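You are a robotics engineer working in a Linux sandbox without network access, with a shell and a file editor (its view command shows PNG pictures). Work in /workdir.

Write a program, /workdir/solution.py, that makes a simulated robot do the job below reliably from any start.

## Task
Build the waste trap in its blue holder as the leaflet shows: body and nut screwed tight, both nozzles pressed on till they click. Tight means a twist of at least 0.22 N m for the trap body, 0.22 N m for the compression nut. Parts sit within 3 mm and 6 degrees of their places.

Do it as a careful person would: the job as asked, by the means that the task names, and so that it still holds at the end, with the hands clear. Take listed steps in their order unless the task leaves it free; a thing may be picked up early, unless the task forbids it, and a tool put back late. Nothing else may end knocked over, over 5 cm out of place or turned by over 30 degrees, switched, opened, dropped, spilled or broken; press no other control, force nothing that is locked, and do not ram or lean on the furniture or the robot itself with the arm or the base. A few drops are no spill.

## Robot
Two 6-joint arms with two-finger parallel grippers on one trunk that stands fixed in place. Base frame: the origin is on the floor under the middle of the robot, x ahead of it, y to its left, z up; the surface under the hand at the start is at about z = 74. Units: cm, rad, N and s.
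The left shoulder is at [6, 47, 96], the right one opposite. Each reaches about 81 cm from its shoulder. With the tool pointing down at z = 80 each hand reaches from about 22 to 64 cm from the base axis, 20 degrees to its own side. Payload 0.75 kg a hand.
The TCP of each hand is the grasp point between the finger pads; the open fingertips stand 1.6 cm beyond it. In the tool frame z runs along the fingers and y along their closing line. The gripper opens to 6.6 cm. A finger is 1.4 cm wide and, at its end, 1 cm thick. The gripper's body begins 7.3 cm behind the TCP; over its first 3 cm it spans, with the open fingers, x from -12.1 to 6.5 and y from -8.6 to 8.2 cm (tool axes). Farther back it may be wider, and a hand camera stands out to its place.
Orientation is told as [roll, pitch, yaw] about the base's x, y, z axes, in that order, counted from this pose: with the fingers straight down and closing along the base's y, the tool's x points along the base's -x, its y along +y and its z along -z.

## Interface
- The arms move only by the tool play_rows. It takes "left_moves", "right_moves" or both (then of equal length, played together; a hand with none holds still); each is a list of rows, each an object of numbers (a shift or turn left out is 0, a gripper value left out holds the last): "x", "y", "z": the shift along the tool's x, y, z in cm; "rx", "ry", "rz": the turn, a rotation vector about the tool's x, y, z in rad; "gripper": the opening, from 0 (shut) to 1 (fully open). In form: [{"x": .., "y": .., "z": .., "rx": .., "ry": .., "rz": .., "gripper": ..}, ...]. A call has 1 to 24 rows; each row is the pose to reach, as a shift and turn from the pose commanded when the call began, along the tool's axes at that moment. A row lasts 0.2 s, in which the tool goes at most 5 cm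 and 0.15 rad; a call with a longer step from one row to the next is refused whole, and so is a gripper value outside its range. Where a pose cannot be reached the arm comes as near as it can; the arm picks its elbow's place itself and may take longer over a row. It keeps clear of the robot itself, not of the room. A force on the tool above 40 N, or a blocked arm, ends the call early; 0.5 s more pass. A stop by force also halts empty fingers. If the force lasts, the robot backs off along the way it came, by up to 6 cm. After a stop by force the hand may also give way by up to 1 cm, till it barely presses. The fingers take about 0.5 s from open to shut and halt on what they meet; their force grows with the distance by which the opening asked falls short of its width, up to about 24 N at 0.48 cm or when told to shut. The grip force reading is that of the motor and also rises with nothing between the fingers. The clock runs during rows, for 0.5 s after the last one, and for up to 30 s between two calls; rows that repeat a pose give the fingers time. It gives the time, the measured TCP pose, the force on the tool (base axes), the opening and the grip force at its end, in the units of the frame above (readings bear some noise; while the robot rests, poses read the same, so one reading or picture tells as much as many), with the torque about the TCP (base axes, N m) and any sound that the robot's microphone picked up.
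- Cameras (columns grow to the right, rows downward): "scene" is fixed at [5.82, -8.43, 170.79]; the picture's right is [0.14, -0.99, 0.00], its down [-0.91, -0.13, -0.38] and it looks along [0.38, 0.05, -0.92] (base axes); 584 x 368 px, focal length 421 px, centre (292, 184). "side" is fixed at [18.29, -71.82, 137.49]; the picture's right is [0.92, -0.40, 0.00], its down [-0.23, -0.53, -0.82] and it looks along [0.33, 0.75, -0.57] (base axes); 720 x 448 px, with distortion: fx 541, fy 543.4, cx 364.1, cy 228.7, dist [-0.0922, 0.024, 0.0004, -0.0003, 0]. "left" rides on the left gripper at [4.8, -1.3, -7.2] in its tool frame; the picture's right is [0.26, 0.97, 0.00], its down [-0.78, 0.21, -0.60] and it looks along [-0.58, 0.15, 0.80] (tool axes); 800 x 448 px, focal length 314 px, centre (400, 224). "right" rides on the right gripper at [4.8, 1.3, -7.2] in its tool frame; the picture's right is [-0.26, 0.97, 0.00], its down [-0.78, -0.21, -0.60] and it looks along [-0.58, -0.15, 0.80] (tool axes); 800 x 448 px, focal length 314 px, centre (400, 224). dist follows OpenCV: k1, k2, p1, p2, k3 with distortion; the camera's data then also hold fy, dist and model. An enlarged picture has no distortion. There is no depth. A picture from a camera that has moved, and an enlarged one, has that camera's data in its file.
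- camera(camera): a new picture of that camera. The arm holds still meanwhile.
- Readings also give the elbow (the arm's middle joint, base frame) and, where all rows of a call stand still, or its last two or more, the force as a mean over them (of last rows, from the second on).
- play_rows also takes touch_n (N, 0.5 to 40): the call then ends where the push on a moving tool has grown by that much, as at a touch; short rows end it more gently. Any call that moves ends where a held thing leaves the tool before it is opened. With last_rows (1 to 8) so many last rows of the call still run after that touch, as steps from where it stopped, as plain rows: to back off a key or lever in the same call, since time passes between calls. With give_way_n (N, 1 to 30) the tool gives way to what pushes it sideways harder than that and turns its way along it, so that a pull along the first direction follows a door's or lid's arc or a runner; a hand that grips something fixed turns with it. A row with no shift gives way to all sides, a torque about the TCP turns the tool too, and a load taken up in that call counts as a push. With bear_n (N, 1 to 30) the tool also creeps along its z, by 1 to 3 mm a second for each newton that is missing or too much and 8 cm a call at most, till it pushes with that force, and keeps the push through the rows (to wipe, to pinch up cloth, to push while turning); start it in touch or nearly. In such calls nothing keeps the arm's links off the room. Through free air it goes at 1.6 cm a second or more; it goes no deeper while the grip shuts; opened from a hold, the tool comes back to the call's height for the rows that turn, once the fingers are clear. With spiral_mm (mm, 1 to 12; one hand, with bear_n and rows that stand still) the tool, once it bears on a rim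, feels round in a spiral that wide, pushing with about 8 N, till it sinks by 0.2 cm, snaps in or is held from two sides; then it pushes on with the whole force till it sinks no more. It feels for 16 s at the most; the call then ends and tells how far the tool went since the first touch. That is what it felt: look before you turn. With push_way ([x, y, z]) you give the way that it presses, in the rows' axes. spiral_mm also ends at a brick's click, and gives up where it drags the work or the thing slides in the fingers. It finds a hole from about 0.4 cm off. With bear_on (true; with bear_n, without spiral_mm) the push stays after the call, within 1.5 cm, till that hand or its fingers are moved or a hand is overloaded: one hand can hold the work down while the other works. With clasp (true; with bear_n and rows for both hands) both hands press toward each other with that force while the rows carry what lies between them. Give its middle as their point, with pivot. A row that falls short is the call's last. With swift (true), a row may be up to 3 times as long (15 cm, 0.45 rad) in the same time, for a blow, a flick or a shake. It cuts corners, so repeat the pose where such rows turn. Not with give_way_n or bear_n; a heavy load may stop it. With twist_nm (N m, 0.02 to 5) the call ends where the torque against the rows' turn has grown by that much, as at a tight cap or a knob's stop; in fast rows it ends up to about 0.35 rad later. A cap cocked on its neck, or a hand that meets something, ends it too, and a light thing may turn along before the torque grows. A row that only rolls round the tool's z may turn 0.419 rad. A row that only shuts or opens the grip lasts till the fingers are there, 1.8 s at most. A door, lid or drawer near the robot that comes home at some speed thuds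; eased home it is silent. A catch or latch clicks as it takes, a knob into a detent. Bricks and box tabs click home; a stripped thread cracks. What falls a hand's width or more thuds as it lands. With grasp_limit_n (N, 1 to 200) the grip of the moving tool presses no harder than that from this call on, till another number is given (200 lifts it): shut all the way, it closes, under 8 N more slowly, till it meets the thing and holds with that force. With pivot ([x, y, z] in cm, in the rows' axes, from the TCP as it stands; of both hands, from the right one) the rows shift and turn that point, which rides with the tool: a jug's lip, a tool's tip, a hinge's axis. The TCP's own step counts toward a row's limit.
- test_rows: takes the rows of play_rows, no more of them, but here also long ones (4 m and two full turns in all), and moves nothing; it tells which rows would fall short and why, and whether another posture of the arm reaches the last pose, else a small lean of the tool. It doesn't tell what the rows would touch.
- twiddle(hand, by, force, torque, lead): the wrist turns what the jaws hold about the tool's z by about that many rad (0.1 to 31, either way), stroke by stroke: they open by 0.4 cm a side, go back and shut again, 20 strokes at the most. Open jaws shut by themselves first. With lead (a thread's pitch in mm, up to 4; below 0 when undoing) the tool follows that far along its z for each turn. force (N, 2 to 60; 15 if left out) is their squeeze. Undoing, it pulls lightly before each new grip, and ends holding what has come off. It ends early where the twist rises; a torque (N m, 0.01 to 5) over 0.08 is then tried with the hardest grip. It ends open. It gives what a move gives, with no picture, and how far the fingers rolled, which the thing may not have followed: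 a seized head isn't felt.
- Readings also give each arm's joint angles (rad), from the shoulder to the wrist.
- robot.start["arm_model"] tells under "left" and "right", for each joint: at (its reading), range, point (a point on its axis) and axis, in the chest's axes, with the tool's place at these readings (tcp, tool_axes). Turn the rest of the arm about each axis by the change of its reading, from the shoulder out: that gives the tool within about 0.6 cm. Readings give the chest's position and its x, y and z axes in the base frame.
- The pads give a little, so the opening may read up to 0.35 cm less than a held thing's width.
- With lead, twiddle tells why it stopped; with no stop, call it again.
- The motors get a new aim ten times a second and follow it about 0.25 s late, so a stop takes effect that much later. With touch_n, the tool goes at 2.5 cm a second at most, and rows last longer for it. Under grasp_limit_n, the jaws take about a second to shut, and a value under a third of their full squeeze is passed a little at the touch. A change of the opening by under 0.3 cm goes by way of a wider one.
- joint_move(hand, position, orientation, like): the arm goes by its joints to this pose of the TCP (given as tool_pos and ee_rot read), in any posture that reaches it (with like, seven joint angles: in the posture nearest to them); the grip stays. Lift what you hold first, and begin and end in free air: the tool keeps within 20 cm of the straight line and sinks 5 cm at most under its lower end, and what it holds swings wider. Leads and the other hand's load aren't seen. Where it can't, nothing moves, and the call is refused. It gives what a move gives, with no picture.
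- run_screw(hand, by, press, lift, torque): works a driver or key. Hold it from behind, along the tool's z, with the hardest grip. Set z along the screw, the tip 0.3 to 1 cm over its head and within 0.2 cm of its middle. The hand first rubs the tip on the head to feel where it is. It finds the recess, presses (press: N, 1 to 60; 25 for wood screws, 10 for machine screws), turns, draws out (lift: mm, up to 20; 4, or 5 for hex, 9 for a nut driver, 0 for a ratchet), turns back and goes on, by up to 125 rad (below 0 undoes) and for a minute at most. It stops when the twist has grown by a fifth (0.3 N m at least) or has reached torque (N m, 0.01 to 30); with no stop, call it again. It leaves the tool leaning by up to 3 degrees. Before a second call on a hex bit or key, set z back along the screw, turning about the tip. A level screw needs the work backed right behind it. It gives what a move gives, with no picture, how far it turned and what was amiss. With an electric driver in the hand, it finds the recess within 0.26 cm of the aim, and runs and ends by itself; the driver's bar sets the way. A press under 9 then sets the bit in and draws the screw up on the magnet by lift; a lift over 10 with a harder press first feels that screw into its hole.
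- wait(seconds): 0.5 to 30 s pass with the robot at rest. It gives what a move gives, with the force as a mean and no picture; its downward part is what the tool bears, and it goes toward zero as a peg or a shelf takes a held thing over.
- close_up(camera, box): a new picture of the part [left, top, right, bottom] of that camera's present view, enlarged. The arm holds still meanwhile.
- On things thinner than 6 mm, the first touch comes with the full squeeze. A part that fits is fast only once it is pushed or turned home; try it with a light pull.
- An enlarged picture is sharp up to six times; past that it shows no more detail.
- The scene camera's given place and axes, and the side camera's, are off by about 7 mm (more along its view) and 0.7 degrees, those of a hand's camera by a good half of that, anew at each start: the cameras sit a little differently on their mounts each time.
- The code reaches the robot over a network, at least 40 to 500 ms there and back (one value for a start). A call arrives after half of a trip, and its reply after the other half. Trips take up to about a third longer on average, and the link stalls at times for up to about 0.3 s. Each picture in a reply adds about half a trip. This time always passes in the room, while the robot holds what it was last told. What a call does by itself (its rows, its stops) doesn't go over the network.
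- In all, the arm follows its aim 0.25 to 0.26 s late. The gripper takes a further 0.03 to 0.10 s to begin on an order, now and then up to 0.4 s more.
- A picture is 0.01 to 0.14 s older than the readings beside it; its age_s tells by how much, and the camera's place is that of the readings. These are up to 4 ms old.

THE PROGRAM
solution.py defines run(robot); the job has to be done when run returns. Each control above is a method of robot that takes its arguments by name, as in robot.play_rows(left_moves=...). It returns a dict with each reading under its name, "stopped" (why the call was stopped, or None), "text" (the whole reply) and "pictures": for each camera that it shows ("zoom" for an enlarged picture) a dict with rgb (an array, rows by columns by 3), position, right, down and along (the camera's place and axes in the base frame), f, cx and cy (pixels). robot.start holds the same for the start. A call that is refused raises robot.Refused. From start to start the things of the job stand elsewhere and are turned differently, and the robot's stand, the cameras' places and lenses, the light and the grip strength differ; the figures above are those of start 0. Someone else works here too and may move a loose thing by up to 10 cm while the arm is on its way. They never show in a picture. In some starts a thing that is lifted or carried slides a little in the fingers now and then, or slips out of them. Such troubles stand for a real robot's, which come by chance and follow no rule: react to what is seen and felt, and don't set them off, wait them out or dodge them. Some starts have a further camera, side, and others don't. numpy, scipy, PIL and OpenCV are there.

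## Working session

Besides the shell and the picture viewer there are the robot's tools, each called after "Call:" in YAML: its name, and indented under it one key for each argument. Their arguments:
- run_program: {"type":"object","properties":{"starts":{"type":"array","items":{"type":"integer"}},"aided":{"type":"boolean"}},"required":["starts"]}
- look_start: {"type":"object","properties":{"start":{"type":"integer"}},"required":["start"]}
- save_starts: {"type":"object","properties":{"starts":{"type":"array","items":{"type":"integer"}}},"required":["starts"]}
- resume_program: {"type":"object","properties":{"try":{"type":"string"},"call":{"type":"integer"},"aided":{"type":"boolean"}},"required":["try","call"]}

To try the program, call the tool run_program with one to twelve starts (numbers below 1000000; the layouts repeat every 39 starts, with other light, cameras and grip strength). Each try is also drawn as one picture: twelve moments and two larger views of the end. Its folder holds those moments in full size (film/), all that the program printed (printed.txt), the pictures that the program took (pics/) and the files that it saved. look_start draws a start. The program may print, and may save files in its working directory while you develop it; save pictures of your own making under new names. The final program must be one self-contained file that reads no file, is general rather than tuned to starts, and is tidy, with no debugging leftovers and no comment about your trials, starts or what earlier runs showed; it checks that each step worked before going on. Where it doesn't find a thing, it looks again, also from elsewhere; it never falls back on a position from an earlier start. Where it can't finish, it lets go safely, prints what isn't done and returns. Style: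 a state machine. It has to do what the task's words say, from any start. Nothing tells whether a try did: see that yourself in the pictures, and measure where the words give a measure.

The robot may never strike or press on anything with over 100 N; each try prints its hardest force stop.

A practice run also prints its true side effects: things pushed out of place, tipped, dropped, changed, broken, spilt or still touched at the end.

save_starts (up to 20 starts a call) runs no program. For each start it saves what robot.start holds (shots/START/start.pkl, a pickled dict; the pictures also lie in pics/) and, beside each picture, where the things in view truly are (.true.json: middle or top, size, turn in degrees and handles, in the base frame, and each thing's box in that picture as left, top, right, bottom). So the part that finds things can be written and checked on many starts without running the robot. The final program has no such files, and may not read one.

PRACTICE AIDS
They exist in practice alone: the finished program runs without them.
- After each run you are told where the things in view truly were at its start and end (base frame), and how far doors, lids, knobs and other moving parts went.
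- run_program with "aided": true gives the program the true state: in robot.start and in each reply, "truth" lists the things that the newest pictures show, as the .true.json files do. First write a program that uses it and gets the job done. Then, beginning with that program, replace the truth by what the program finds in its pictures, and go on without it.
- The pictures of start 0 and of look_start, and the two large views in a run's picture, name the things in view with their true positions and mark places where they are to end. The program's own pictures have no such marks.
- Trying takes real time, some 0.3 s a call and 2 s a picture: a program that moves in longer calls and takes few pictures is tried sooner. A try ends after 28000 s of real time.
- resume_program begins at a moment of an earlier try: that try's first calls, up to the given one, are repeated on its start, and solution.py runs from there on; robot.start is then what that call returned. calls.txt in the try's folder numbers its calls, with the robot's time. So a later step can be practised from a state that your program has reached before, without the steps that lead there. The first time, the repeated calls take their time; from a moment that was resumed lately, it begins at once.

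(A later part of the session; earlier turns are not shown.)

View /workdir/runs/050_start383/film.png

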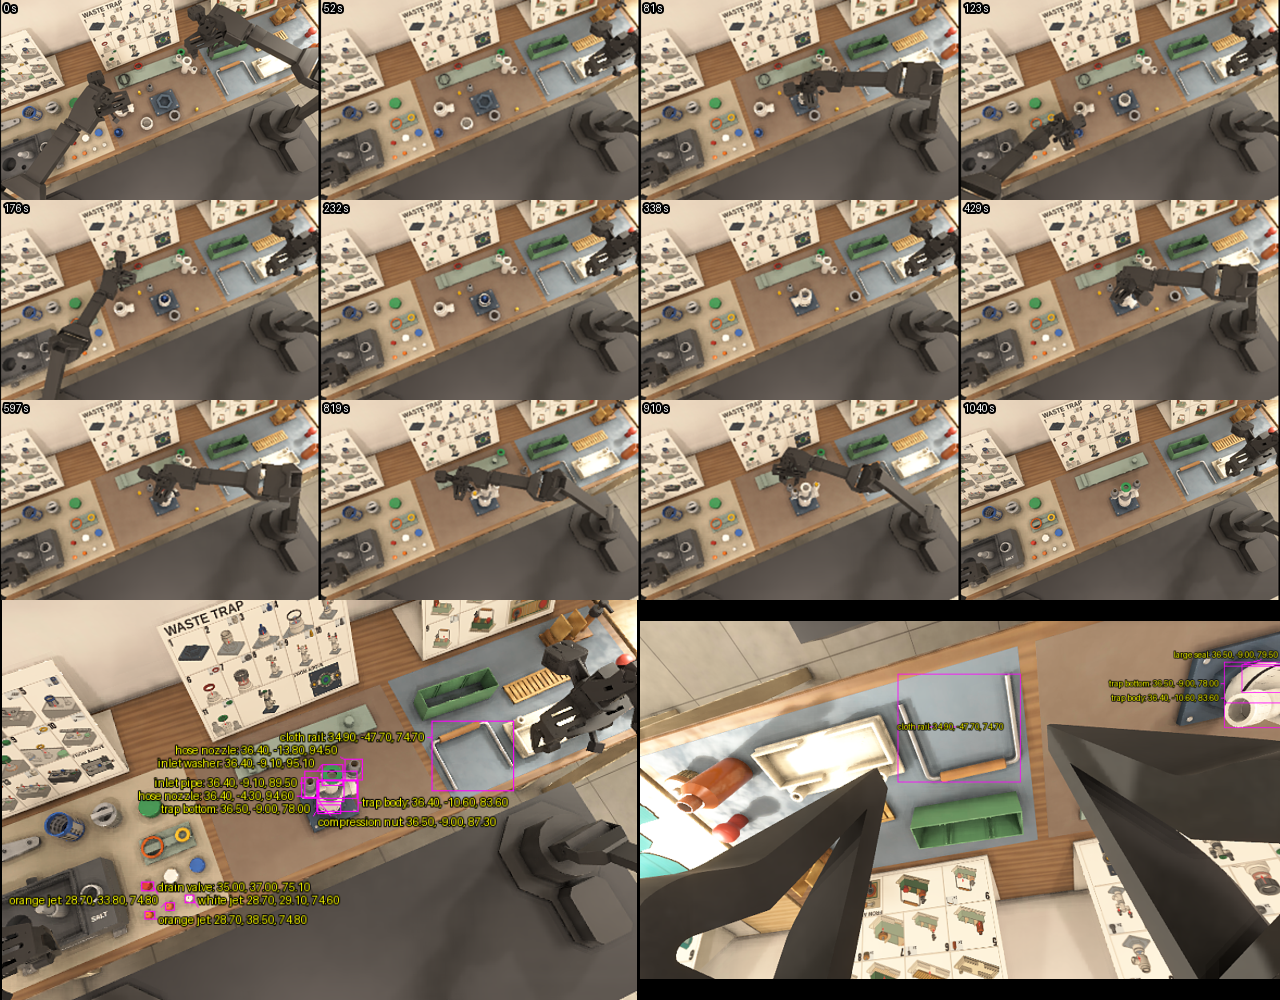

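```bash
cd /workdir; ls runs/050_start383/pics | head -80; cat dev/pv.py; head -60 runs/050_start383/calls.txt | cut -c1-200
```

```text
000_left.json
000_left.png
000_right.json
000_right.png
000_scene.json
000_scene.png
000_side.json
000_side.png
004_scene.json
004_scene.png
005_zoom.json
005_zoom.png
006_zoom.json
006_zoom.png
007_zoom.json
007_zoom.png
008_zoom.json
008_zoom.png
012_left.json
012_left.png
013_right.json
013_right.png
018_left.json
018_left.png
023_right.json
023_right.png
025_right.json
025_right.png
034_right.json
034_right.png
037_right.json
037_right.png
039_right.json
039_right.png
058_right.json
058_right.png
062_left.json
062_left.png
065_left.json
065_left.png
072_left.json
072_left.png
076_left.json
076_left.png
078_left.json
078_left.png
091_left.json
091_left.png
094_left.json
094_left.png
096_left.json
096_left.png
103_left.json
103_left.png
106_left.json
106_left.png
108_left.json
108_left.png
127_left.json
127_left.png
132_right.json
132_right.png
134_right.json
134_right.png
139_right.json
139_right.png
141_right.json
141_right.png
149_right.json
149_right.png
153_left.json
153_left.png
155_left.json
155_left.png
163_left.json
163_left.png
166_left.json
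166_left.png
169_left.json
169_left.png
import cv2,numpy as np,sys,glob
run,st=sys.argv[1:3]; a=[]
for n in sys.argv[3:]:
    f=glob.glob(f'/workdir/runs/{run}_start{st}/pics/{int(n):03d}_*.png')[0]; i=cv2.resize(cv2.imread(f),(640,358),interpolation=cv2.INTER_AREA)
    cv2.putText(i,f.split('/')[-1],(5,20),0,.6,(0,255,255),2); a.append(i)
a+=[0*a[0]]*(-len(a)%3)
cv2.imwrite('/tmp/m.png',np.vstack([np.hstack(a[i:i+3]) for i in range(0,len(a),3)]))
1 4.2 s play_rows
2 7.9 s play_rows
3 8.0 s camera
4 8.7 s close_up
5 9.0 s close_up
6 9.2 s close_up
7 9.5 s close_up
8 22.4 s play_rows
9 26.1 s play_rows
10 26.7 s camera
11 29.8 s camera
12 38.0 s play_rows
13 42.2 s play_rows
14 42.3 s camera
15 51.7 s play_rows
16 57.5 s play_rows
17 57.6 s camera
18 62.0 s play_rows
19 62.1 s camera
20 66.3 s play_rows
21 67.8 s play_rows
22 69.3 s play_rows
23 70.8 s play_rows
24 72.3 s play_rows
25 74.4 s play_rows
26 74.6 s camera
27 80.7 s play_rows
28 80.8 s camera
29 84.8 s play_rows
30 85.0 s camera
31 87.9 s play_rows
32 89.4 s play_rows
33 90.8 s play_rows
34 92.1 s play_rows
35 93.4 s play_rows
36 94.7 s play_rows
37 96.0 s play_rows
38 97.3 s play_rows
39 98.5 s play_rows
40 99.8 s play_rows
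41 100.7 s play_rows
42 102.2 s play_rows
43 105.0 s play_rows
44 105.9 s play_rows
45 106.1 s camera
46 113.2 s play_rows
47 118.5 s play_rows
48 118.7 s camera
49 123.0 s play_rows
50 123.2 s camera
51 126.2 s play_rows
52 127.7 s play_rows
53 129.2 s play_rows
54 130.2 s play_rows
55 132.3 s play_rows
56 132.5 s camera
57 139.8 s play_rows
58 140.7 s play_rows
59 140.8 s camera
60 144.8 s play_rows
```

```bash
cd /workdir; ls runs/050_start385/pics/*.png | xargs -n1 basename | tr '\n' ' '; echo; ls runs/050_start393/pics/*.png | xargs -n1 basename | tr '\n' ' '
```

```text
000_left.png 000_right.png 000_scene.png 000_side.png 004_scene.png 005_zoom.png 006_zoom.png 007_zoom.png 008_zoom.png 012_left.png 013_right.png 018_left.png 021_left.png 023_left.png 028_left.png 031_left.png 033_left.png 053_left.png 056_left.png 058_left.png 063_left.png 067_left.png 069_left.png 087_left.png 090_left.png 092_left.png 097_left.png 101_left.png 103_left.png 114_left.png 117_left.png 119_left.png 126_left.png 129_left.png 131_left.png 142_left.png 145_left.png 159_left.png 170_left.png 183_left.png 199_left.png 210_left.png 222_left.png 235_left.png 248_left.png 250_left.png 252_left.png 263_scene.png 264_zoom.png 265_zoom.png 266_zoom.png 267_zoom.png 270_left.png 272_left.png 287_scene.png 288_zoom.png 289_zoom.png 290_zoom.png 291_zoom.png 293_left.png 295_left.png 302_left.png 305_left.png 307_left.png 319_left.png 323_left.png 325_left.png 330_left.png 332_left.png 334_left.png 350_left.png 352_left.png 364_left.png 379_left.png 392_left.png 409_left.png 421_left.png 433_left.png 444_left.png 462_left.png 464_left.png 466_left.png 468_left.png 477_left.png 480_left.png 487_left.png 490_left.png 492_left.png 497_left.png 499_left.png 501_left.png 518_left.png 521_right.png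 523_right.png 526_right.png 530_right.png 533_right.png 535_right.png 548_right.png 552_left.png 555_left.png 559_left.png 562_left.png 564_left.png 579_left.png 582_right.png 584_right.png 591_right.png 594_right.png 596_right.png 614_right.png 616_right.png 618_right.png 625_right.png 628_right.png 630_right.png 647_right.png 650_left.png 652_left.png 662_scene.png 663_zoom.png 664_zoom.png 665_zoom.png 666_zoom.png 668_left.png 670_left.png 672_left.png 680_left.png 683_left.png 685_left.png 694_left.png 
000_left.png 000_right.png 000_scene.png 000_side.png 004_scene.png 005_zoom.png 006_zoom.png 007_zoom.png 008_zoom.png 012_left.png 013_right.png 018_right.png 021_right.png 024_right.png 029_right.png 032_right.png 034_right.png 074_right.png 080_right.png 086_scene.png 087_zoom.png 088_zoom.png 089_zoom.png 090_zoom.png 092_right.png 095_right.png 097_right.png 103_right.png 107_right.png 115_right.png 117_right.png 120_right.png 122_right.png 126_right.png 129_right.png 131_right.png 141_right.png 144_right.png 146_right.png 152_right.png 155_right.png 157_right.png 174_right.png 178_left.png 180_left.png 189_left.png 191_left.png 193_left.png 214_left.png 220_right.png 222_right.png 229_right.png 233_right.png 235_right.png 246_right.png 250_right.png 265_right.png 279_right.png 296_right.png 299_right.png 301_right.png 309_right.png 312_right.png 314_right.png 323_right.png 325_right.png 327_right.png 332_right.png 334_right.png 337_right.png 349_right.png 352_right.png 366_right.png 380_right.png 397_right.png 399_right.png 401_right.png 406_right.png 410_right.png 412_right.png 428_right.png 431_left.png 433_left.png 439_left.png 442_left.png 444_left.png 460_left.png 465_right.png 467_right.png 474_right.png 477_right.png 479_right.png 493_right.png 495_right.png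 497_right.png 503_right.png 506_right.png 508_right.png 521_right.png 523_right.png 525_right.png 530_right.png 533_right.png 535_right.png 552_right.png 554_right.png 556_right.png 565_right.png 567_right.png 569_right.png 576_right.png 580_right.png 582_right.png 594_right.png 
```

View /workdir/runs/050_start385/film.png

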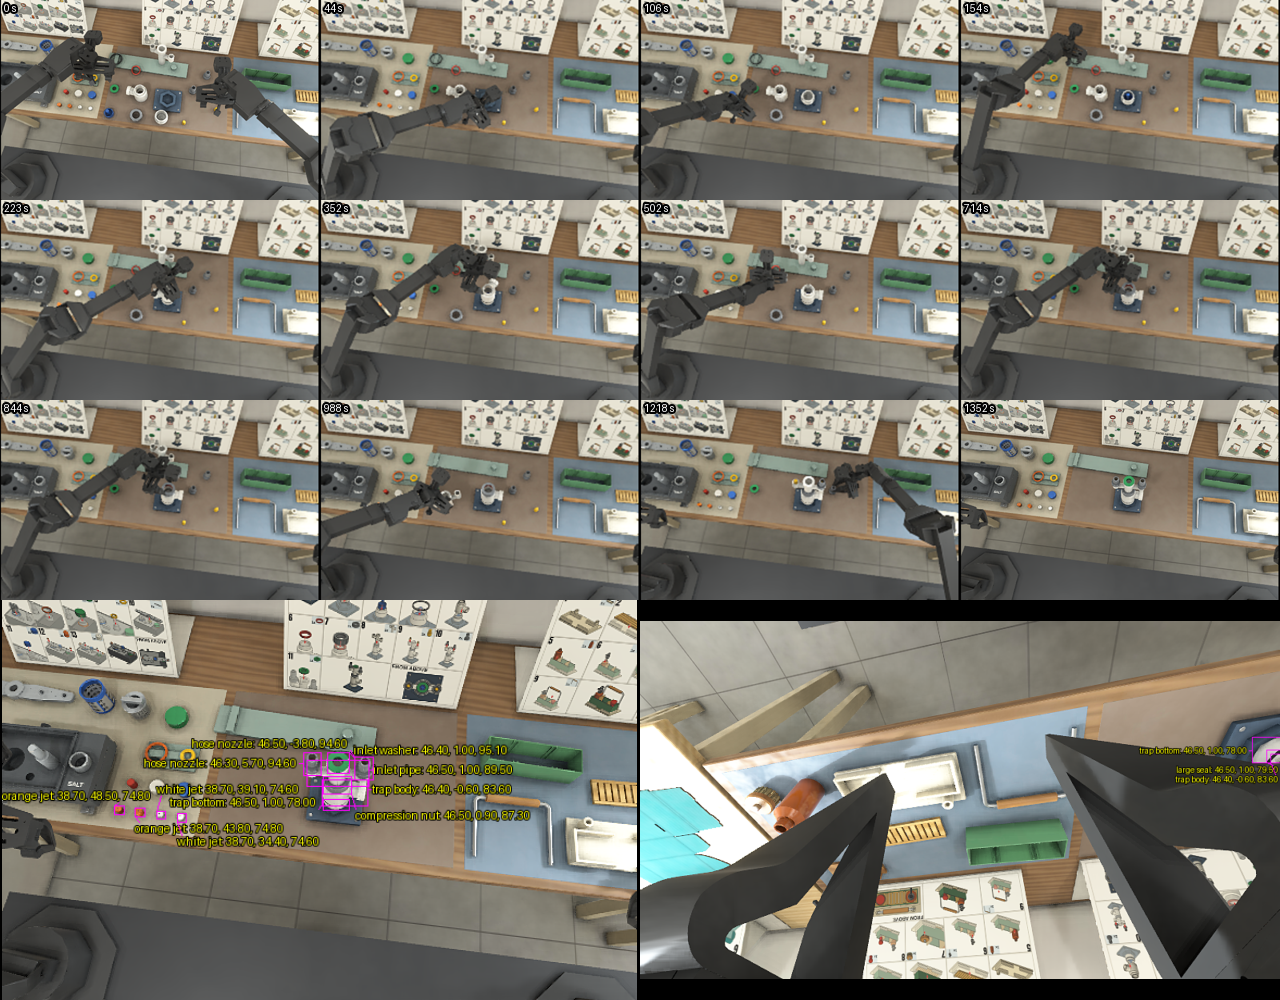

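```bash
cd /workdir; python3 dev/pv.py 050 385 248 250 252 263 270 272 287 293 295 302 305 307
```

```text
(no output)
```

View /tmp/m.png

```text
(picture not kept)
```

```bash
cd /workdir; wc -l dev/p*_*.py; grep -n "HIGH_GRIPS\|got the {" -r dev/p*_*.py
```

```text
   105 dev/p0_head.py
   158 dev/p1_solid.py
   289 dev/p2_fit.py
    38 dev/p3_steps.py
    81 dev/p4_shapes.py
   232 dev/p5_find.py
    55 dev/p6_linkage.py
   204 dev/p7_arm.py
   164 dev/p8_room.py
   306 dev/p9_plan.py
    80 dev/pa_wrench.py
   507 dev/pb_job.py
  2219 total
dev/p9_plan.py:110:HIGH_GRIPS = {"cone": 1.18, "washer": 1.32}
dev/p9_plan.py:135:            height = max(height, HIGH_GRIPS.get(name, 0.0) - back)
dev/pb_job.py:222:            raise Trouble(f"the fingers haven't got the {part.name} as they should")
```

```bash
cd /workdir; sed -n 100,200p dev/p9_plan.py; sed -n 130,260p dev/pb_job.py
```

```text
# For each part: its width where it is gripped, how high above its foot the fingertips end, and the usual pitch.
GRIPS = {"bottom": (5.64, 2.5, 0.2), "catcher": (1.3, 3.95, 0.1), "seal": (5.76, -0.25, 0.1), "body": (4.4, 6.1, 0.0),
         "cone": (4.29, 0.28, 0.1), "nut": (5.28, 0.5, 0.0), "pipe": (4.2, 9.9, 0.0), "valve": (1.2, 1.85, 0.2),
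         "nozzle": (2.08, 1.6, 0.1), "washer": (3.98, 0.55, 0.1)}
# The width and the height at which a part is gripped from the side of its foot.
FOOT_GRIPS = {"bottom": (5.64, 3.0), "catcher": (3.94, 1.0), "body": (5.8, 0.8), "cone": (4.29, 0.6),
              "nut": (5.28, 0.9), "pipe": (3.2, 2.0), "valve": (1.6, 0.7), "nozzle": (3.24, 0.6), "washer": (3.98, 0.9)}
# The rings that are pinched at least this high above their foot, so that the fingertips stay off their seat's rim.
HIGH_GRIPS = {"cone": 1.18, "washer": 1.32}
# How far askew a part may be let go and still right itself.
ASKEW = {"bottom": 0.45, "catcher": 0.6, "seal": 0.6, "body": 0.35, "cone": 1.3, "nut": 0.7, "pipe": 0.0,
         "valve": 0.25, "nozzle": 0.45, "washer": 1.3}
# The parts from which the fingers open farther than usual, so that they can't catch on the pipe's fittings.
RELEASE = {"valve": 2.0, "nozzle": 2.0}
ON_SIDE = 1.42
PINCH, CAMERA = np.array([0.1, 0.0, 1.0]), np.array([4.8, 0.0, -7.2])
# Scores of transfers: below AWKWARD other ways are weighed, and each detour costs DETOUR.
AWKWARD, HOPELESS, DETOUR = -1.8, -6.0, 0.7


class Hold:
    """A grip on a part: the tool's pose in the part's frame, pitched away from the part's axis.

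    The fingers stop short of the usual depth by back, and come to the part wider than it by play.
    At a seat it costs more if the camera can't see the part's foot, or if the hand lies flat or must press aslant."""

    def __init__(self, name, yaw, pitch, back=0.0, play=1.6):
        self.name, self.yaw, self.pitch = name, yaw, pitch
        self.width, tips, usual = GRIPS[name]
        height = tips + 0.6 * np.cos(pitch) + 0.7 * abs(np.sin(pitch))
        if abs(pitch) > 1.7:
            self.width, height = FOOT_GRIPS.get(name, (self.width, height))
        elif abs(pitch) < 0.8:
            height = max(height, HIGH_GRIPS.get(name, 0.0) - back)
        R = hand_axes(yaw, pitch)
        self.T = pose(height * UP - R @ (PINCH + back * UP), R)
        self.cost = min(abs(pitch - usual), 0.8) + back + 0.4 * (1.6 - play)
        foot = inverse(self.T)[:3, 3] - CAMERA
        self.seat_cost = (3 * max(0.2 + np.arctan2(foot[0], foot[2]), 0) + max(abs(pitch) - 0.8, 0)
                          + (name == "nozzle") * 1.5 * max(abs(pitch) - 0.25, 0))
        self.wide = min(self.width + play, OPEN)
        self.loose = min(self.width + RELEASE.get(name, 0.8), OPEN)

    def variants(self, step):
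        return [Hold(self.name, self.yaw + 2 * step * i, self.pitch + step * j, back, play)
                for i in (-1, 0, 1) for j in (-1, 0, 1) for back in (0, 0.3) for play in (1.6, 0.7)]


def sides(thing):
    """The yaws of the grips that close level on a thing as it rests."""
    up = thing.T[2, :3]
    return TURNS if up[2] > 0.8 else TURNS[::2] if up[2] < -0.8 else np.arctan2(up[1], up[0]) + np.array([0, np.pi])


def holds(thing):
    if lean(thing.T) < FALLEN:
        pitches = (-0.2, 0, 0.1, 0.2, 0.35, 0.5, 0.7, 0.9) + (-0.45, 1.05, 1.2) * int(lean(thing.T) > 0.12)
        return [Hold(thing.name, yaw, pitch) for yaw in TURNS for pitch in pitches]
    return [Hold(thing.name, yaw, sign * pitch, back) for yaw in sides(thing) for sign in (1, -1)
            for pitch in np.arange(0.05, 2.7, 0.1) if abs(pitch - lean(thing.T)) < 1.1 for back in (0, 0.35)]


def away(T):
    """The direction in which a hand leaves the pose T: between upward and backward."""
    return unit(UP - T[:3, 2])


def ease(arm, T, opening, things, rise):
    """From 0 down: how comfortably the hand comes to the pose T from where the shift rise puts it."""
    points, needs = hand_points(opening)
    points, joints = carry(T, points), []
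    if T[2, 2] > -0.3 or abs(T[2, 1]) > 0.5 or (over := (points[:, 2] - needs).min() - TABLE) < -0.9:
        return -np.inf
    for shift in (0, rise, 2.5 * UP):
        joints.append(q := arm.joints(shifted(T, shift)))
        if q is None or not arm.linkage.allows(q, 0.04) or np.abs(q - joints[0]).max() > 0.8:
            return -np.inf
    swept = np.vstack([points, points + 0.4 * rise, points + rise, forearm(arm, joints[0])])
    room = min(clearances(swept, np.r_[needs, needs, needs, np.full(8, 4.0)], things, 0.6).min(), over + 0.45)
    strain = np.mean([max(0.8 - q[2], 0) + max(0.5 - q[4], 0) + 0.03 * q[5] ** 2 + 0.1 * q[3] ** 2 for q in joints])
    shunned = sum(np.exp(-np.sum((T - failed) ** 2)) for failed in arm.shunned)
    return 2 * (room - 0.6) + 6 * min(room - 0.1, 0) + 15 * min(over + 0.02, 0) - strain - shunned


def pick_ease(arm, thing, hold, others):
    T = thing.T @ hold.T
    return ease(arm, T, hold.wide, others, 5 * away(T)) - hold.cost


def resting(name, point, R):
    """The pose of a part that rests on the table in the attitude R, with its middle over a point."""
    return dropped(name, pose(point - R @ (SHAPES[name].middle * UP), R))


def gap(thing, others):
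    """How far a thing keeps from the others, up to 2 cm."""
    points = carry(thing.T, thing.solid.corners)
    return clearances(points, np.zeros(len(points)), others, 2.0).min()

            if way.score < AWKWARD - DETOUR and may_detour:
                way = best_of([way] + [self.unblock(thing, goals, shoulder) for thing in things])
        self.way = way
        if not np.isfinite(way.score):
            self.room.tumbled.add(step.name)
            for thing in things:
                thing.sure = False
            raise Trouble(f"there is no way to grip the {step.name}")
        self.part, self.arm = way.thing, way.arm

    # -------- pieces of work that several states share

    def travel(self, arm, T=None):
        """Takes a hand to a pose, or home, clear of everything. The other hand goes home first."""
        for mover in sorted(self.arms, key=lambda other: other is arm):
            q = mover.joints(T) if mover is arm and T is not None else mover.home
            if q is None or not mover.linkage.allows(q):
                raise Trouble("a place is out of reach")
            if np.abs(q - mover.q).max() > (0.1 if q is mover.home else 0.0):
                stops = route(mover, q, self.room.obstacles(mover.held))
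                if stops is None:
                    raise Trouble("there is no clear way")
                mover.sweep(*stops)

    def sight(self, *doubt):
        """Looks at the resting part, and tells whether it is as known. If not, notes what the picture shows."""
        part, room = self.part, self.room
        if part.sure and self.entered(part):
            part.doubt(0.15, 0.15, 0.03, 0.05)
            self.regard(False)
            return True
        part.doubt(*doubt)
        view = room.look(self.arm, part)
        merit = room.pin(view, part)
        if merit < 0.35 or not part.sure and not self.entered(part):
            around = part.middle[:2] + np.array([[-1], [1]]) * (2 if merit > SEEN else 13)
            others = [thing for thing in room.in_sight() if thing is not part]
            score, found = find(view, part.name, *around, room.without(part), part.name in room.tumbled)
            if score > FOUND and agreement(view, found, others + [found]) > merit + 0.08:
                room.things[room.things.index(part)], found.sure = found, True
                return False
        if merit < SEEN:
            room.things.remove(part)
            self.arm.shunned += self.way.ends[:1]
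        part.surface(view.camera.T[:3, 3])
        part.sure = True
        return merit >= SEEN

    def face(self, thing):
        """Takes a hand to where its camera sees a part from near and aslant. Tells whether there is such a place."""
        arm = self.nearest_arm(thing.middle)
        self.part, self.arm = thing, arm
        for pitch, turn in itertools.product((0.55, 0.2), np.roll((0, 0.5, -0.5, 1.0, -1.0), -int(self.setbacks / 3))):
            R = hand_axes(arm.linkage.bearing(thing.middle) + turn, pitch)
            T = pose(thing.middle - 10 * R[:, 2], R)
            if ease(arm, shifted(T, -2 * UP), OPEN, self.room.obstacles(), 4 * UP) > -0.8:
                self.travel(arm, T)
                return True
        return False

    def study(self, bottom):
        """Finds how the hexagon under the trap bottom is turned."""
        bottom.doubt(0.5, 0.05, 0.02, 0.01)
        view = self.room.look(self.arm, bottom)
        bottom.local = bottom.local @ pose(R=rot_z(hexagon_turn(view, bottom, self.room.in_sight())))

    def regard(self, with_seat):
        """Looks at the part, and maybe at what it is built on. Gives the part's agreement with the picture.

        The job is given up if the pipe is gone from under the part."""
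        room, bottom = self.room, self.room.named("bottom")[:1]
        stack = [thing for thing in bottom + [self.base] if with_seat and thing.built]
        for thing in stack:
            thing.doubt(*((0.1, 0.01, 0.006) if thing in bottom else (0.03, 0.01, 0.004)), 0.05)
        view = room.look(self.arm, self.part, *stack)
        if stack and self.base.name == "pipe" and room.pin(view, self.base) < 0.13:
            self.setbacks = PATIENCE
            raise Trouble("the pipe has left the trap")
        return room.pin(view, self.part)

    def feel(self, with_seat=False):
        """Looks how the part sits in the fingers. On its way to the seat it must show clearly."""
        self.part.loosen(self.arm.tool.T @ pose(PINCH), [0.15, 0.05, 0.15, 0.01, 0.04, 0.04])
        if self.regard(with_seat) < 0.15 and not self.way.detour:
            raise Trouble(f"the {self.part.name} doesn't show between the fingers")

    def grip(self, width):
        """Shuts the fingers on the part, which centres and squares it between the pads."""
        arm, part = self.arm, self.part
        arm.stay(0.0)
        if abs(arm.opening + 0.1 - width) > 0.35:
            part.sure = False
            raise Trouble(f"the fingers haven't got the {part.name} as they should")
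        part.hang(arm.tool)
        arm.held, arm.held_width = part, width
        axis = part.local[:3, 2]
        middle = carry(part.local, UP * carry(inverse(part.local), PINCH))
        square = swing(axis, axis * [1, 0, 1])
        part.local = pose(middle * [1, 0, 1] - square @ middle, square) @ part.local

    def let_go(self, parent=None):
        """Takes the push off and opens the fingers a little."""
        arm = self.arm
        arm.play([arm.q], touching=True)
        self.part.hang(parent)
        arm.held = None
        arm.stay(self.way.hold.loose)

    def over_tips(self, T):
        """How far the part's top stands above the fingertips at the tool pose T."""
        return carry(self.part.T, self.part.solid.corners)[:, 2].max() - carry(T, 1.6 * UP)[2]

    def withdraw(self):
        """Takes the fingers off the part. The robot halts a move once as the part leaves them."""
        arm = self.arm
        clear = shifted(arm.tool.T, (self.over_tips(arm.tool.T) + 2.5) * away(arm.tool.T))
        try:
            arm.move(clear, 0.7)
        except Trouble:
            arm.move(clear, 0.7)
        arm.stay(OPEN)

    def lift(self):
        """Raises the held part a little, and right out of its seat."""
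        rise = self.step.entry + 2.0 - self.height() if self.entered(self.part) else 2.0
        self.arm.move(shifted(self.arm.tool.T, rise * UP), 0.6)

    # -------- the states

    def survey(self):
        """Finds the things with the scene camera, and ties both hands to them."""
```

```bash
cd /workdir; sed -n 195,255p runs/050_start385/calls.txt | tr '\n' ';'; cat dev/devhook.py | head -80; cat dev/mk.sh
```

```text
195 442.9 s play_rows;196 445.0 s play_rows;197 450.5 s play_rows;198 450.6 s camera;199 452.8 s play_rows;200 454.3 s play_rows;201 462.7 s play_rows;202 466.2 s play_rows;203 469.6 s play_rows;204 470.6 s play_rows;205 471.6 s play_rows;206 472.4 s play_rows;207 473.4 s play_rows;208 475.8 s play_rows;209 476.8 s play_rows;210 476.9 s camera;211 484.4 s play_rows;212 484.5 s camera;213 488.2 s play_rows;214 488.3 s camera;215 491.7 s play_rows;216 493.1 s play_rows;217 494.5 s play_rows;218 495.9 s play_rows;219 497.2 s play_rows;220 498.2 s play_rows;221 500.4 s play_rows;222 501.6 s play_rows;223 507.1 s play_rows;224 507.1 s camera;225 507.3 s close_up;226 507.4 s close_up;227 507.6 s close_up;228 507.7 s close_up;229 515.6 s play_rows;230 517.6 s play_rows;231 517.6 s camera;232 521.9 s play_rows;233 522.0 s camera;234 525.1 s play_rows;235 526.5 s play_rows;236 527.9 s play_rows;237 529.3 s play_rows;238 530.7 s play_rows;239 532.1 s play_rows;240 533.5 s play_rows;241 534.5 s play_rows;242 535.5 s play_rows;243 537.6 s play_rows;244 538.9 s play_rows;245 544.7 s play_rows;246 546.7 s play_rows;247 546.8 s camera;248 546.9 s close_up;249 547.1 s close_up;250 547.2 s close_up;251 547.3 s close_up;252 554.6 s play_rows;253 554.7 s camera;254 557.9 s play_rows;255 558.0 s camera;

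# ================================================================ DEV ONLY
import pickle, time, os, sys, traceback
NAME={'trap bottom':'bottom','crumb catcher':'catcher','large seal':'seal','cone washer':'cone','inlet pipe':'pipe','check valve':'valve','inlet washer':'washer','trap body':'body','compression nut':'nut','hose nozzle':'nozzle','parts board':'board'}
np.set_printoptions(precision=2,suppress=True,linewidth=200)
JOB=[None]
class Proxy:
    def __init__(s,robot): s.robot=robot; s.n=0; s.start=robot.start; s.Refused=robot.Refused; s.truth=robot.start.get('truth'); s.t=0
    def __getstate__(s): return dict(n=s.n,start=dict(s.start,pictures={k:dict(p,rgb=np.zeros(p['rgb'].shape[:2]+(0,))) for k,p in s.start['pictures'].items()}),truth=None,t=s.t)
    def __getattr__(s,k):
        if k.startswith('__') or k=='robot': raise AttributeError(k)
        def call(**kw):
            r=getattr(s.robot,k)(**kw); s.n+=1; s.t=r.get('time',s.t)
            if r.get('truth'): s.truth=r['truth']
            if k not in('camera','close_up'):
                lines=[l for l in r['text'].split('\n') if not l.startswith(('left','right','chest','time','stopped','stops so far'))]
                if lines or r['stopped']: log(f'   ! [{s.n}] {(r["stopped"] or "").split("; the commanded")[0]} | '+' '.join(lines)[:300])
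            return r
        return call
def log(*a):
    with open('log.txt','a') as f: __builtins__['print'](*a,file=f) if isinstance(__builtins__,dict) else __builtins__.print(*a,file=f)
def print(*a): log('>>',*a); sys.stdout.write(' '.join(map(str,a))+'\n')
def draw(view,room,tag,spacing=5.0):
    im=np.clip(view.rgb[:,:,::-1],0,255).astype(np.uint8).copy()
    for t in room:
        o=Outline(view,t,room,spacing)
        for p in o.pixels:
            q=p.round().astype(int); im[q[1],q[0]]=(0,255,255) if hasattr(t,'name') else (255,0,255)
    cv2.imwrite(f'v_{tag}.jpg',im,[cv2.IMWRITE_JPEG_QUALITY,90])
def tw(x): return f'{x[:3]} {np.degrees(x[3:]).round(1)}'
def wrapped(cls,name):
    def deco(f):
        old=getattr(cls,name); g=lambda self,*a,**k: f(old,self,*a,**k); g.__name__=name; setattr(cls,name,g)
    return deco
@wrapped(Arm,'read')
def _(old,self,reply):
    old(self,reply); self.force=np.array(reply.get(self.side+'_mean force',reply[self.side+'_force']))
@wrapped(Room,'look')
def _(old,self,arm,*a):
    f0,l0=arm.faults.copy(),arm.local_fault.copy(); before={t:t.local for t in self.things}
    view=old(self,arm,*a); d=twist(inverse(arm.model(arm.q,f0)@untwist(l0))@arm.tool.T)
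    draw(view,self.in_sight(),f'{self.robot.n:03d}')
    mv={t:twist(inverse(before[t])@t.local) for t in self.things}
    log(f'  . look {self.robot.n} {arm.side[0]} {tw(d)}', ' '.join(f'{t.name}{tw(m)}' for t,m in mv.items() if np.linalg.norm(m[:3])>.12 or np.linalg.norm(m[3:5])>.02))
    return view
@wrapped(Room,'pin')
def _(old,self,view,t):
    T=t.T; a=agreement(view,t,self.in_sight()); m=old(self,view,t)
    if m!=a: draw(view,self.in_sight(),f'{self.robot.n:03d}')
    log(f'  {"." if m==a and m>.3 else "?"} pin {t.name} {a:.2f}'+(f' -> {m:.2f} moved {t.T[:3,3]-T[:3,3]} lean {np.degrees(lean(T)):.0f}->{np.degrees(lean(t.T)):.0f}' if m!=a else ''))
    return m
@wrapped(Room,'search')
def _(old,self,view,name,*a):
    t=old(self,view,name,*a)
    if t is None or JOB[0].arm is not None or lean(t.T)>.2: log(f'  search {name}:',t and f'{t.middle} lean {np.degrees(lean(t.T)):.0f}')
    return t
@wrapped(Room,'revise')
def _(old,self,view):
    old(self,view); draw(view,self.things,f'{self.robot.n:03d}',4)
def where():
    j=JOB[0]; T=j.seating(j.part); a=j.arm
    return f'{T[:3,3]} lean {np.degrees(lean(T)):.1f} yaw {np.degrees(heading(j.part.T)):.0f} F {a.force.round()} op {a.opening}'
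def truth():
    j=JOB[0]
    if j.robot.truth: log('  . truth',' '.join(f"{NAME[u['name']]} {np.round(np.array(u['centre'][:2])-j.room.holder.T[:2,3],1)} {u['foot_top_z'][0]} t{u['tilt']} y{u['yaw']:.0f};" for u in j.robot.truth if u['name'] in NAME and np.linalg.norm(u['centre'][:2]-j.room.holder.T[:2,3])<6 and u['centre'][2]>76))
@wrapped(Arm,'play')
def _(old,self,path,*a,**k):
    r=old(self,path,*a,**k)
    if k.get('touching') and len(path)>1 and JOB[0].steps and 'twist_nm' not in k: log('  . touch',where())
    return r
@wrapped(Job,'grip')
def _(old,self,w):
    miss=carry(inverse(self.part.T)@self.arm.tool.T,PINCH)
    try: old(self,w)
    finally: log(f'  . grip {self.arm.opening} of {w}',miss)
@wrapped(Wrench,'wind')
def _(old,self,angle,rate,tw_):
    q=self.done; r=old(self,angle,rate,tw_); log(f'  . wind p{self.pitch} t{tw_} {angle:.2f} got {self.done-q:.2f} M {self.arm.torque:.2f} {self.arm.moment} q2 {self.arm.q[2]:.2f}',where()); return r
@wrapped(Wrench,'tighten')
#!/bin/bash
# mk.sh final | mk.sh [checkpoint]
cd /workdir/dev; cat p[0-9a-z]_*.py > lib.py
if [ "$1" = final ]; then cp lib.py ../solution.py; else cat lib.py devhook.py > ../solution.py; [ -n "$1" ] && echo "RESUME='$1'" >> ../solution.py; fi
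python3 -c "import ast;ast.parse(open('/workdir/solution.py').read())"
```

```bash
cd /workdir/dev; grep -n "^STOP\|^RIM\|^CHOICE\|^INWARD" devhook.py; bash mk.sh; cat br.sh lg.sh
```

```text
96:RIM={}
#!/bin/bash
# brief: only notable lines with the preceding state line
for s in "${@:2}"; do echo "== $s"; awk '/^[a-z_]+ \[[0-9]+\]/{st=$1 $2 $4; next} /^>>|^  \? |seated False|detour True|^  search|Traceback|Error|^   ! .*stopped in.*(force|left the|block)/{l=st" "$0; gsub(/ +/," ",l); k=$0; if(k!=last) print substr(l,1,170); last=k}' /workdir/runs/$1_start$s/log.txt; done
#!/bin/bash
# lg.sh RUN START FROM TO [all]
f=/workdir/runs/$1_start$2/log.txt
awk -v a=$3 -v b=$4 '/^[a-z_]+ \[[0-9]+\]/{n=substr($2,2)+0} n>=a&&n<=b' $f | { if [ -z "$5" ]; then grep -v '^  \. '; else grep -v '^  \. truth'; fi; } | cut -c1-${W:-190}
```

Call:
run_program:
  starts: [385,393]
  aided: true

```text
start 385: the program ran to its end; ended at 1316 s after 607 calls; force stops 0; side effects: none; picture: runs/051_start385/film.png
truly, at the start (base frame, cm): trap bottom middle [37.9, 2.8, 76.8], turned 85.0 degrees; crumb catcher middle [37.5, 25.7, 76.5], turned -146.0 degrees; large seal middle [63.9, 27.5, 75.8], turned -93.0 degrees; cone washer middle [59.5, 17.3, 75.2], turned -92.0 degrees; inlet pipe middle [65.4, 5.9, 80.5], turned -115.0 degrees; check valve middle [37.2, -7.0, 75.4], turned 41.0 degrees; check valve middle [44.7, -20.4, 75.4], turned -165.0 degrees; inlet washer middle [49.2, 25.6, 74.6], turned -118.0 degrees; trap body middle [47.6, 14.7, 77.9], turned 83.0 degrees; compression nut middle [37.9, 13.8, 75.1], turned -139.0 degrees; hose nozzle middle [60.6, -15.5, 76.2], turned 104.0 degrees; hose nozzle middle [52.5, -9.6, 76.2], turned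 -77.0 degrees; hub nut middle [45.0, 35.0, 74.9], turned -90.0 degrees; white jet middle [38.7, 34.4, 74.6], turned -90.0 degrees; bearing washer middle [53.0, 35.8, 75.7], turned -90.0 degrees; white jet middle [38.7, 39.1, 74.6], turned -90.0 degrees
truly, at the end (base frame, cm): trap bottom middle [46.5, 1.0, 78.0], turned 90.0 degrees; crumb catcher middle [46.5, 1.2, 79.8], turned -165.0 degrees; large seal middle [46.5, 1.1, 79.5], turned -125.0 degrees; cone washer middle [46.5, 1.1, 87.5], turned -16.0 degrees; inlet pipe middle [46.5, 1.0, 89.5], turned -90.0 degrees; check valve middle [46.5, 5.8, 93.1], turned 14.0 degrees; check valve middle [46.6, -3.7, 93.1], turned -139.0 degrees; inlet washer middle [46.5, 1.0, 95.1], turned -124.0 degrees; trap body middle [46.5, -0.5, 83.6], turned -90.0 degrees; compression nut middle [46.5, 1.0, 87.3], turned 71.0 degrees; hose nozzle middle [46.5, 5.8, 94.5], turned 179.0 degrees; hose nozzle middle [46.5, -3.7, 94.6], turned -94.0 degrees; orange jet middle [38.7, 43.8, 74.8], turned -90.0 degrees; orange jet middle [38.7, 48.5, 74.8], turned -90.0 degrees; white jet middle [38.7, 39.1, 74.6], turned -90.0 degrees; white jet middle [38.7, 34.4, 74.6], turned -90.0 degrees
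Setback: the fingers haven't got the cone as they should
Setback: the nozzle doesn't go in
Setback: the nozzle isn't home yet
The trap is built.

start 393: the program ran to its end; ended at 1047 s after 480 calls; force stops 0; side effects: none; picture: runs/051_start393/film.png
truly, at the start (base frame, cm): trap bottom middle [33.7, -4.9, 76.8], turned -118.0 degrees; crumb catcher middle [46.5, 5.5, 76.5], turned 73.0 degrees; large seal middle [58.5, 6.0, 75.8], turned -90.0 degrees; cone washer middle [65.0, -11.6, 74.4], turned -104.0 degrees; inlet pipe middle [60.2, -27.2, 80.5], turned 32.0 degrees; check valve middle [52.5, 4.0, 75.4], turned -174.0 degrees; check valve middle [49.7, -9.4, 75.4], turned 55.0 degrees; inlet washer middle [33.7, 3.8, 74.6], turned 84.0 degrees; trap body middle [35.6, 12.1, 77.9], turned -160.0 degrees; compression nut middle [34.1, -23.3, 75.1], turned -146.0 degrees; hose nozzle middle [46.6, -31.0, 76.2], turned 16.0 degrees; hose nozzle middle [43.2, -22.4, 76.2], turned -22.0 degrees; white jet middle [33.7, 24.4, 74.6], turned -90.0 degrees; hub nut middle [40.0, 25.0, 74.9], turned -90.0 degrees; bearing washer middle [48.0, 25.8, 75.7], turned -90.0 degrees; parts board middle [58.5, -9.0, 75.5], turned -90.0 degrees
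truly, at the end (base frame, cm): trap bottom middle [41.5, -9.0, 78.0], turned -150.0 degrees; crumb catcher middle [41.6, -9.0, 79.8], turned 56.0 degrees; large seal middle [41.6, -9.0, 79.5], turned -121.0 degrees; cone washer middle [41.5, -8.9, 87.5], turned -29.0 degrees; inlet pipe middle [41.5, -8.9, 89.5], turned 91.0 degrees; check valve middle [41.5, -4.2, 93.1], turned 175.0 degrees; check valve middle [41.7, -13.7, 93.1], turned 2.0 degrees; inlet washer middle [41.5, -8.9, 95.1], turned 38.0 degrees; trap body middle [41.5, -10.5, 83.6], turned -89.0 degrees; compression nut middle [41.5, -9.0, 87.3], turned 55.0 degrees; hose nozzle middle [41.4, -4.3, 94.6], turned 49.0 degrees; hose nozzle middle [41.6, -13.7, 94.5], turned -22.0 degrees; orange jet middle [33.7, 38.5, 74.8], turned -90.0 degrees; orange jet middle [33.7, 33.8, 74.8], turned -90.0 degrees; drain valve middle [40.0, 37.0, 75.1], turned -90.0 degrees; white jet middle [33.7, 29.1, 74.6], turned -90.0 degrees
Setback: the fingers don't get round the catcher
Setback: the fingers don't get round the body
The trap is built.
```

```bash
cd /workdir/dev; bash br.sh 051 385 393; grep -n "cone" /workdir/runs/051_start385/log.txt | head -40 | cut -c1-220
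```

```text
== 385
fetch[218]cone ? pin cone 0.35 -> 0.65 moved [ 0.23 -0. 0.03] lean 3->20
fetch[218]cone >> Setback: the fingers haven't got the cone as they should
search[227]cone search cone: [60.75 17. 75.22] lean 0
search[227]cone ? truly [([59.9, 17.7, 75.3], 32)]
fetch[233]cone ? pin cone 0.21 -> 0.65 moved [0.22 0.15 0.15] lean 2->31
fetch[235]cone ? pin cone 0.38 -> 0.65 moved [0.13 0.07 0.25] lean 28->22
hover[394]pipe ? pin pipe 0.17 -> 0.27 moved [-0.86 0.11 -0.57] lean 2->4
hover[394]pipe ? pin pipe 0.25 -> 0.35 moved [ 0.22 0.12 -0.09] lean 1->2
fetch[471]nozzle ? pin nozzle 0.36 -> 0.43 moved [-0.04 -0.02 -0.12] lean 1->9
stuck[496]nozzle ? pin pipe 0.31 -> 0.43 moved [-0.04 -0.12 0.01] lean 0->1
stuck[496]nozzle >> Setback: the nozzle doesn't go in
hover[498]nozzle ? pin pipe 0.46 -> 0.53 moved [0. 0.03 0.01] lean 1->0
check[524]nozzle ? pin nozzle 0.39 -> 0.49 moved [0.03 0.2 0.04] lean 0->8
check[524]nozzle >> Setback: the nozzle isn't home yet
check[524]nozzle seated False nozzle [ 0.21 -0.07 8.78] lean 7.9 yaw 77 (seat 8.55)
finish[606] >> The trap is built.
== 393
fetch[40]catcher >> Setback: the fingers don't get round the catcher
search[52]catcher ? truly [([46.5, 5.5, 76.5], 0)]
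fetch[118]body >> Setback: the fingers don't get round the body
search[133]body ? truly [([35.6, 12.1, 77.9], 0)]
finish[479] >> The trap is built.
176:choose [218] t=488 cone
177:  plan left score -0.62 pitch 20 detour False from [60.17 16.66 75.23] lean 0 cone to [47.31  0.35 87.31] lean 1 cpu 0.5
178:fetch [218] t=488 cone
179:  . look 220 l [-0.01 -0.   -0.  ] [-0.   0.1  0. ] cone[ 0.15 -0.05 -0.01] [-0.  -2.8  0. ]
180:  ? pin cone 0.35 -> 0.65 moved [ 0.23 -0.    0.03] lean 3->20
181:  . look 222 l [ 0.02 -0.   -0.01] [-0.  0.  0.] cone[-0.   -0.01 -0.02] [-0.8 -4.1 -0. ]
182:  . pin cone 0.58
184:>> Setback: the fingers haven't got the cone as they should
185:recover [224] t=506 cone
186:search [227] t=510 cone
187:  search cone: [60.75 17.   75.22] lean 0
189:choose [233] t=516 cone
190:  plan left score -1.65 pitch 20 detour False from [60.75 17.   75.22] lean 0 cone to [47.31  0.35 87.31] lean 1 cpu 0.5
191:fetch [233] t=516 cone
192:  . look 235 l [ 0.04 -0.06 -0.08] [-0.1  0.1 -0.1] cone[ 0.09 -0.17 -0.  ] [-0.7 -1.6 -0. ]
193:  ? pin cone 0.21 -> 0.65 moved [0.22 0.15 0.15] lean 2->31
194:choose [235] t=524 cone
195:  plan left score -1.28 pitch 20 detour False from [60.83 17.   75.31] lean 31 cone to [47.31  0.35 87.31] lean 1 cpu 0.6
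196:fetch [235] t=524 cone
198:  . pin cone 0.66
200:  . pin cone 0.63
202:  . look 246 l [ 0.02  0.03 -0.01] [-0.   0.1  0. ] cone[-0.11 -0.07  0.11] [-2.3  4.5  0. ]
203:  ? pin cone 0.38 -> 0.65 moved [0.13 0.07 0.25] lean 28->22
204:hover [246] t=547 cone
206:  . pin cone 0.64
209:  . pin cone 0.63
212:insert [252] t=563 cone
216:release [255] t=566 cone
218:check [259] t=572 cone
220:  . pin cone 0.65
221:  seated True cone [0.   0.03 7.47] lean 0.2 yaw 61 (seat 7.42)
222:  . truth bottom [-0.8  0.6] 75.2 t0 y90; catcher [-0.9  0.7] 77.3 t0 y-165; seal [-0.8  0.6] 79.2 t0 y-124; cone [-0.8  0.6] 87.1 t0 y-12; body [-0.8 -1. ] 79.7 t0 y-89;
254:  . truth bottom [-0.8  0.6] 75.2 t0 y90; catcher [-0.8  0.7] 77.3 t0 y-165; seal [-0.8  0.6] 79.2 t0 y-124; cone [-0.8  0.5] 87.1 t0 y-12; body [-0.8 -1. ] 79.7 t0 y-89; nut [-0.8  0.6] 87.0 t0 y-101;
299:  . truth bottom [-0.8  0.6] 75.2 t0 y88; catcher [-0.8  0.7] 77.3 t0 y-167; seal [-0.8  0.7] 79.2 t0 y-127; cone [-0.8  0.6] 87.1 t0 y-18; body [-0.9 -1. ] 79.7 t0 y-92; nut [-0.8  0.6] 86.2 t0 y69;
340:  . truth bottom [-0.8  0.6] 75.2 t0 y89; catcher [-0.8  0.7] 77.3 t0 y-166; seal [-0.8  0.6] 79.2 t0 y-126; cone [-0.8  0.6] 87.1 t0 y-17; pipe [-0.8  0.6] 83.7 t0 y-91; body [-0.9 -1. ] 79.7 t0 y-92; nut [-0.8  0.6
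374:  . truth bottom [-0.8  0.6] 75.2 t0 y88; catcher [-0.8  0.7] 77.3 t0 y-166; seal [-0.8  0.6] 79.2 t0 y-126; cone [-0.8  0.6] 87.1 t0 y-17; pipe [-0.8  0.6] 83.7 t0 y-89; valve [-0.8  5.4] 91.7 t0 y10; body [-0.8 -1.
407:  . truth bottom [-0.8  0.6] 75.2 t0 y89; catcher [-0.8  0.7] 77.3 t0 y-166; seal [-0.8  0.6] 79.2 t0 y-126; cone [-0.8  0.6] 87.1 t0 y-17; pipe [-0.8  0.6] 83.7 t0 y-89; valve [-0.9  5.5] 91.7 t0 y13; valve [-0.7 -4
482:  . truth bottom [-0.8  0.6] 75.2 t0 y90; catcher [-0.8  0.7] 77.3 t0 y-165; seal [-0.8  0.6] 79.2 t0 y-125; cone [-0.8  0.6] 87.1 t0 y-16; pipe [-0.8  0.5] 83.7 t0 y-88; valve [-1.   5.2] 91.6 t8 y19; valve [-0.6 -4
505:  . truth bottom [-0.8  0.6] 75.2 t0 y90; catcher [-0.8  0.7] 77.3 t0 y-165; seal [-0.8  0.6] 79.2 t0 y-125; cone [-0.8  0.6] 87.1 t0 y-16; pipe [-0.8  0.5] 83.7 t0 y-88; valve [-0.9  5.4] 91.7 t0 y19; valve [-0.7 -4
543:  . truth bottom [-0.8  0.6] 75.2 t0 y90; catcher [-0.8  0.8] 77.3 t0 y-165; seal [-0.8  0.7] 79.2 t0 y-125; cone [-0.8  0.7] 87.1 t0 y-16; pipe [-0.8  0.6] 83.7 t0 y-87; valve [-1.1  5.4] 91.7 t0 y18; valve [-0.5 -4
```

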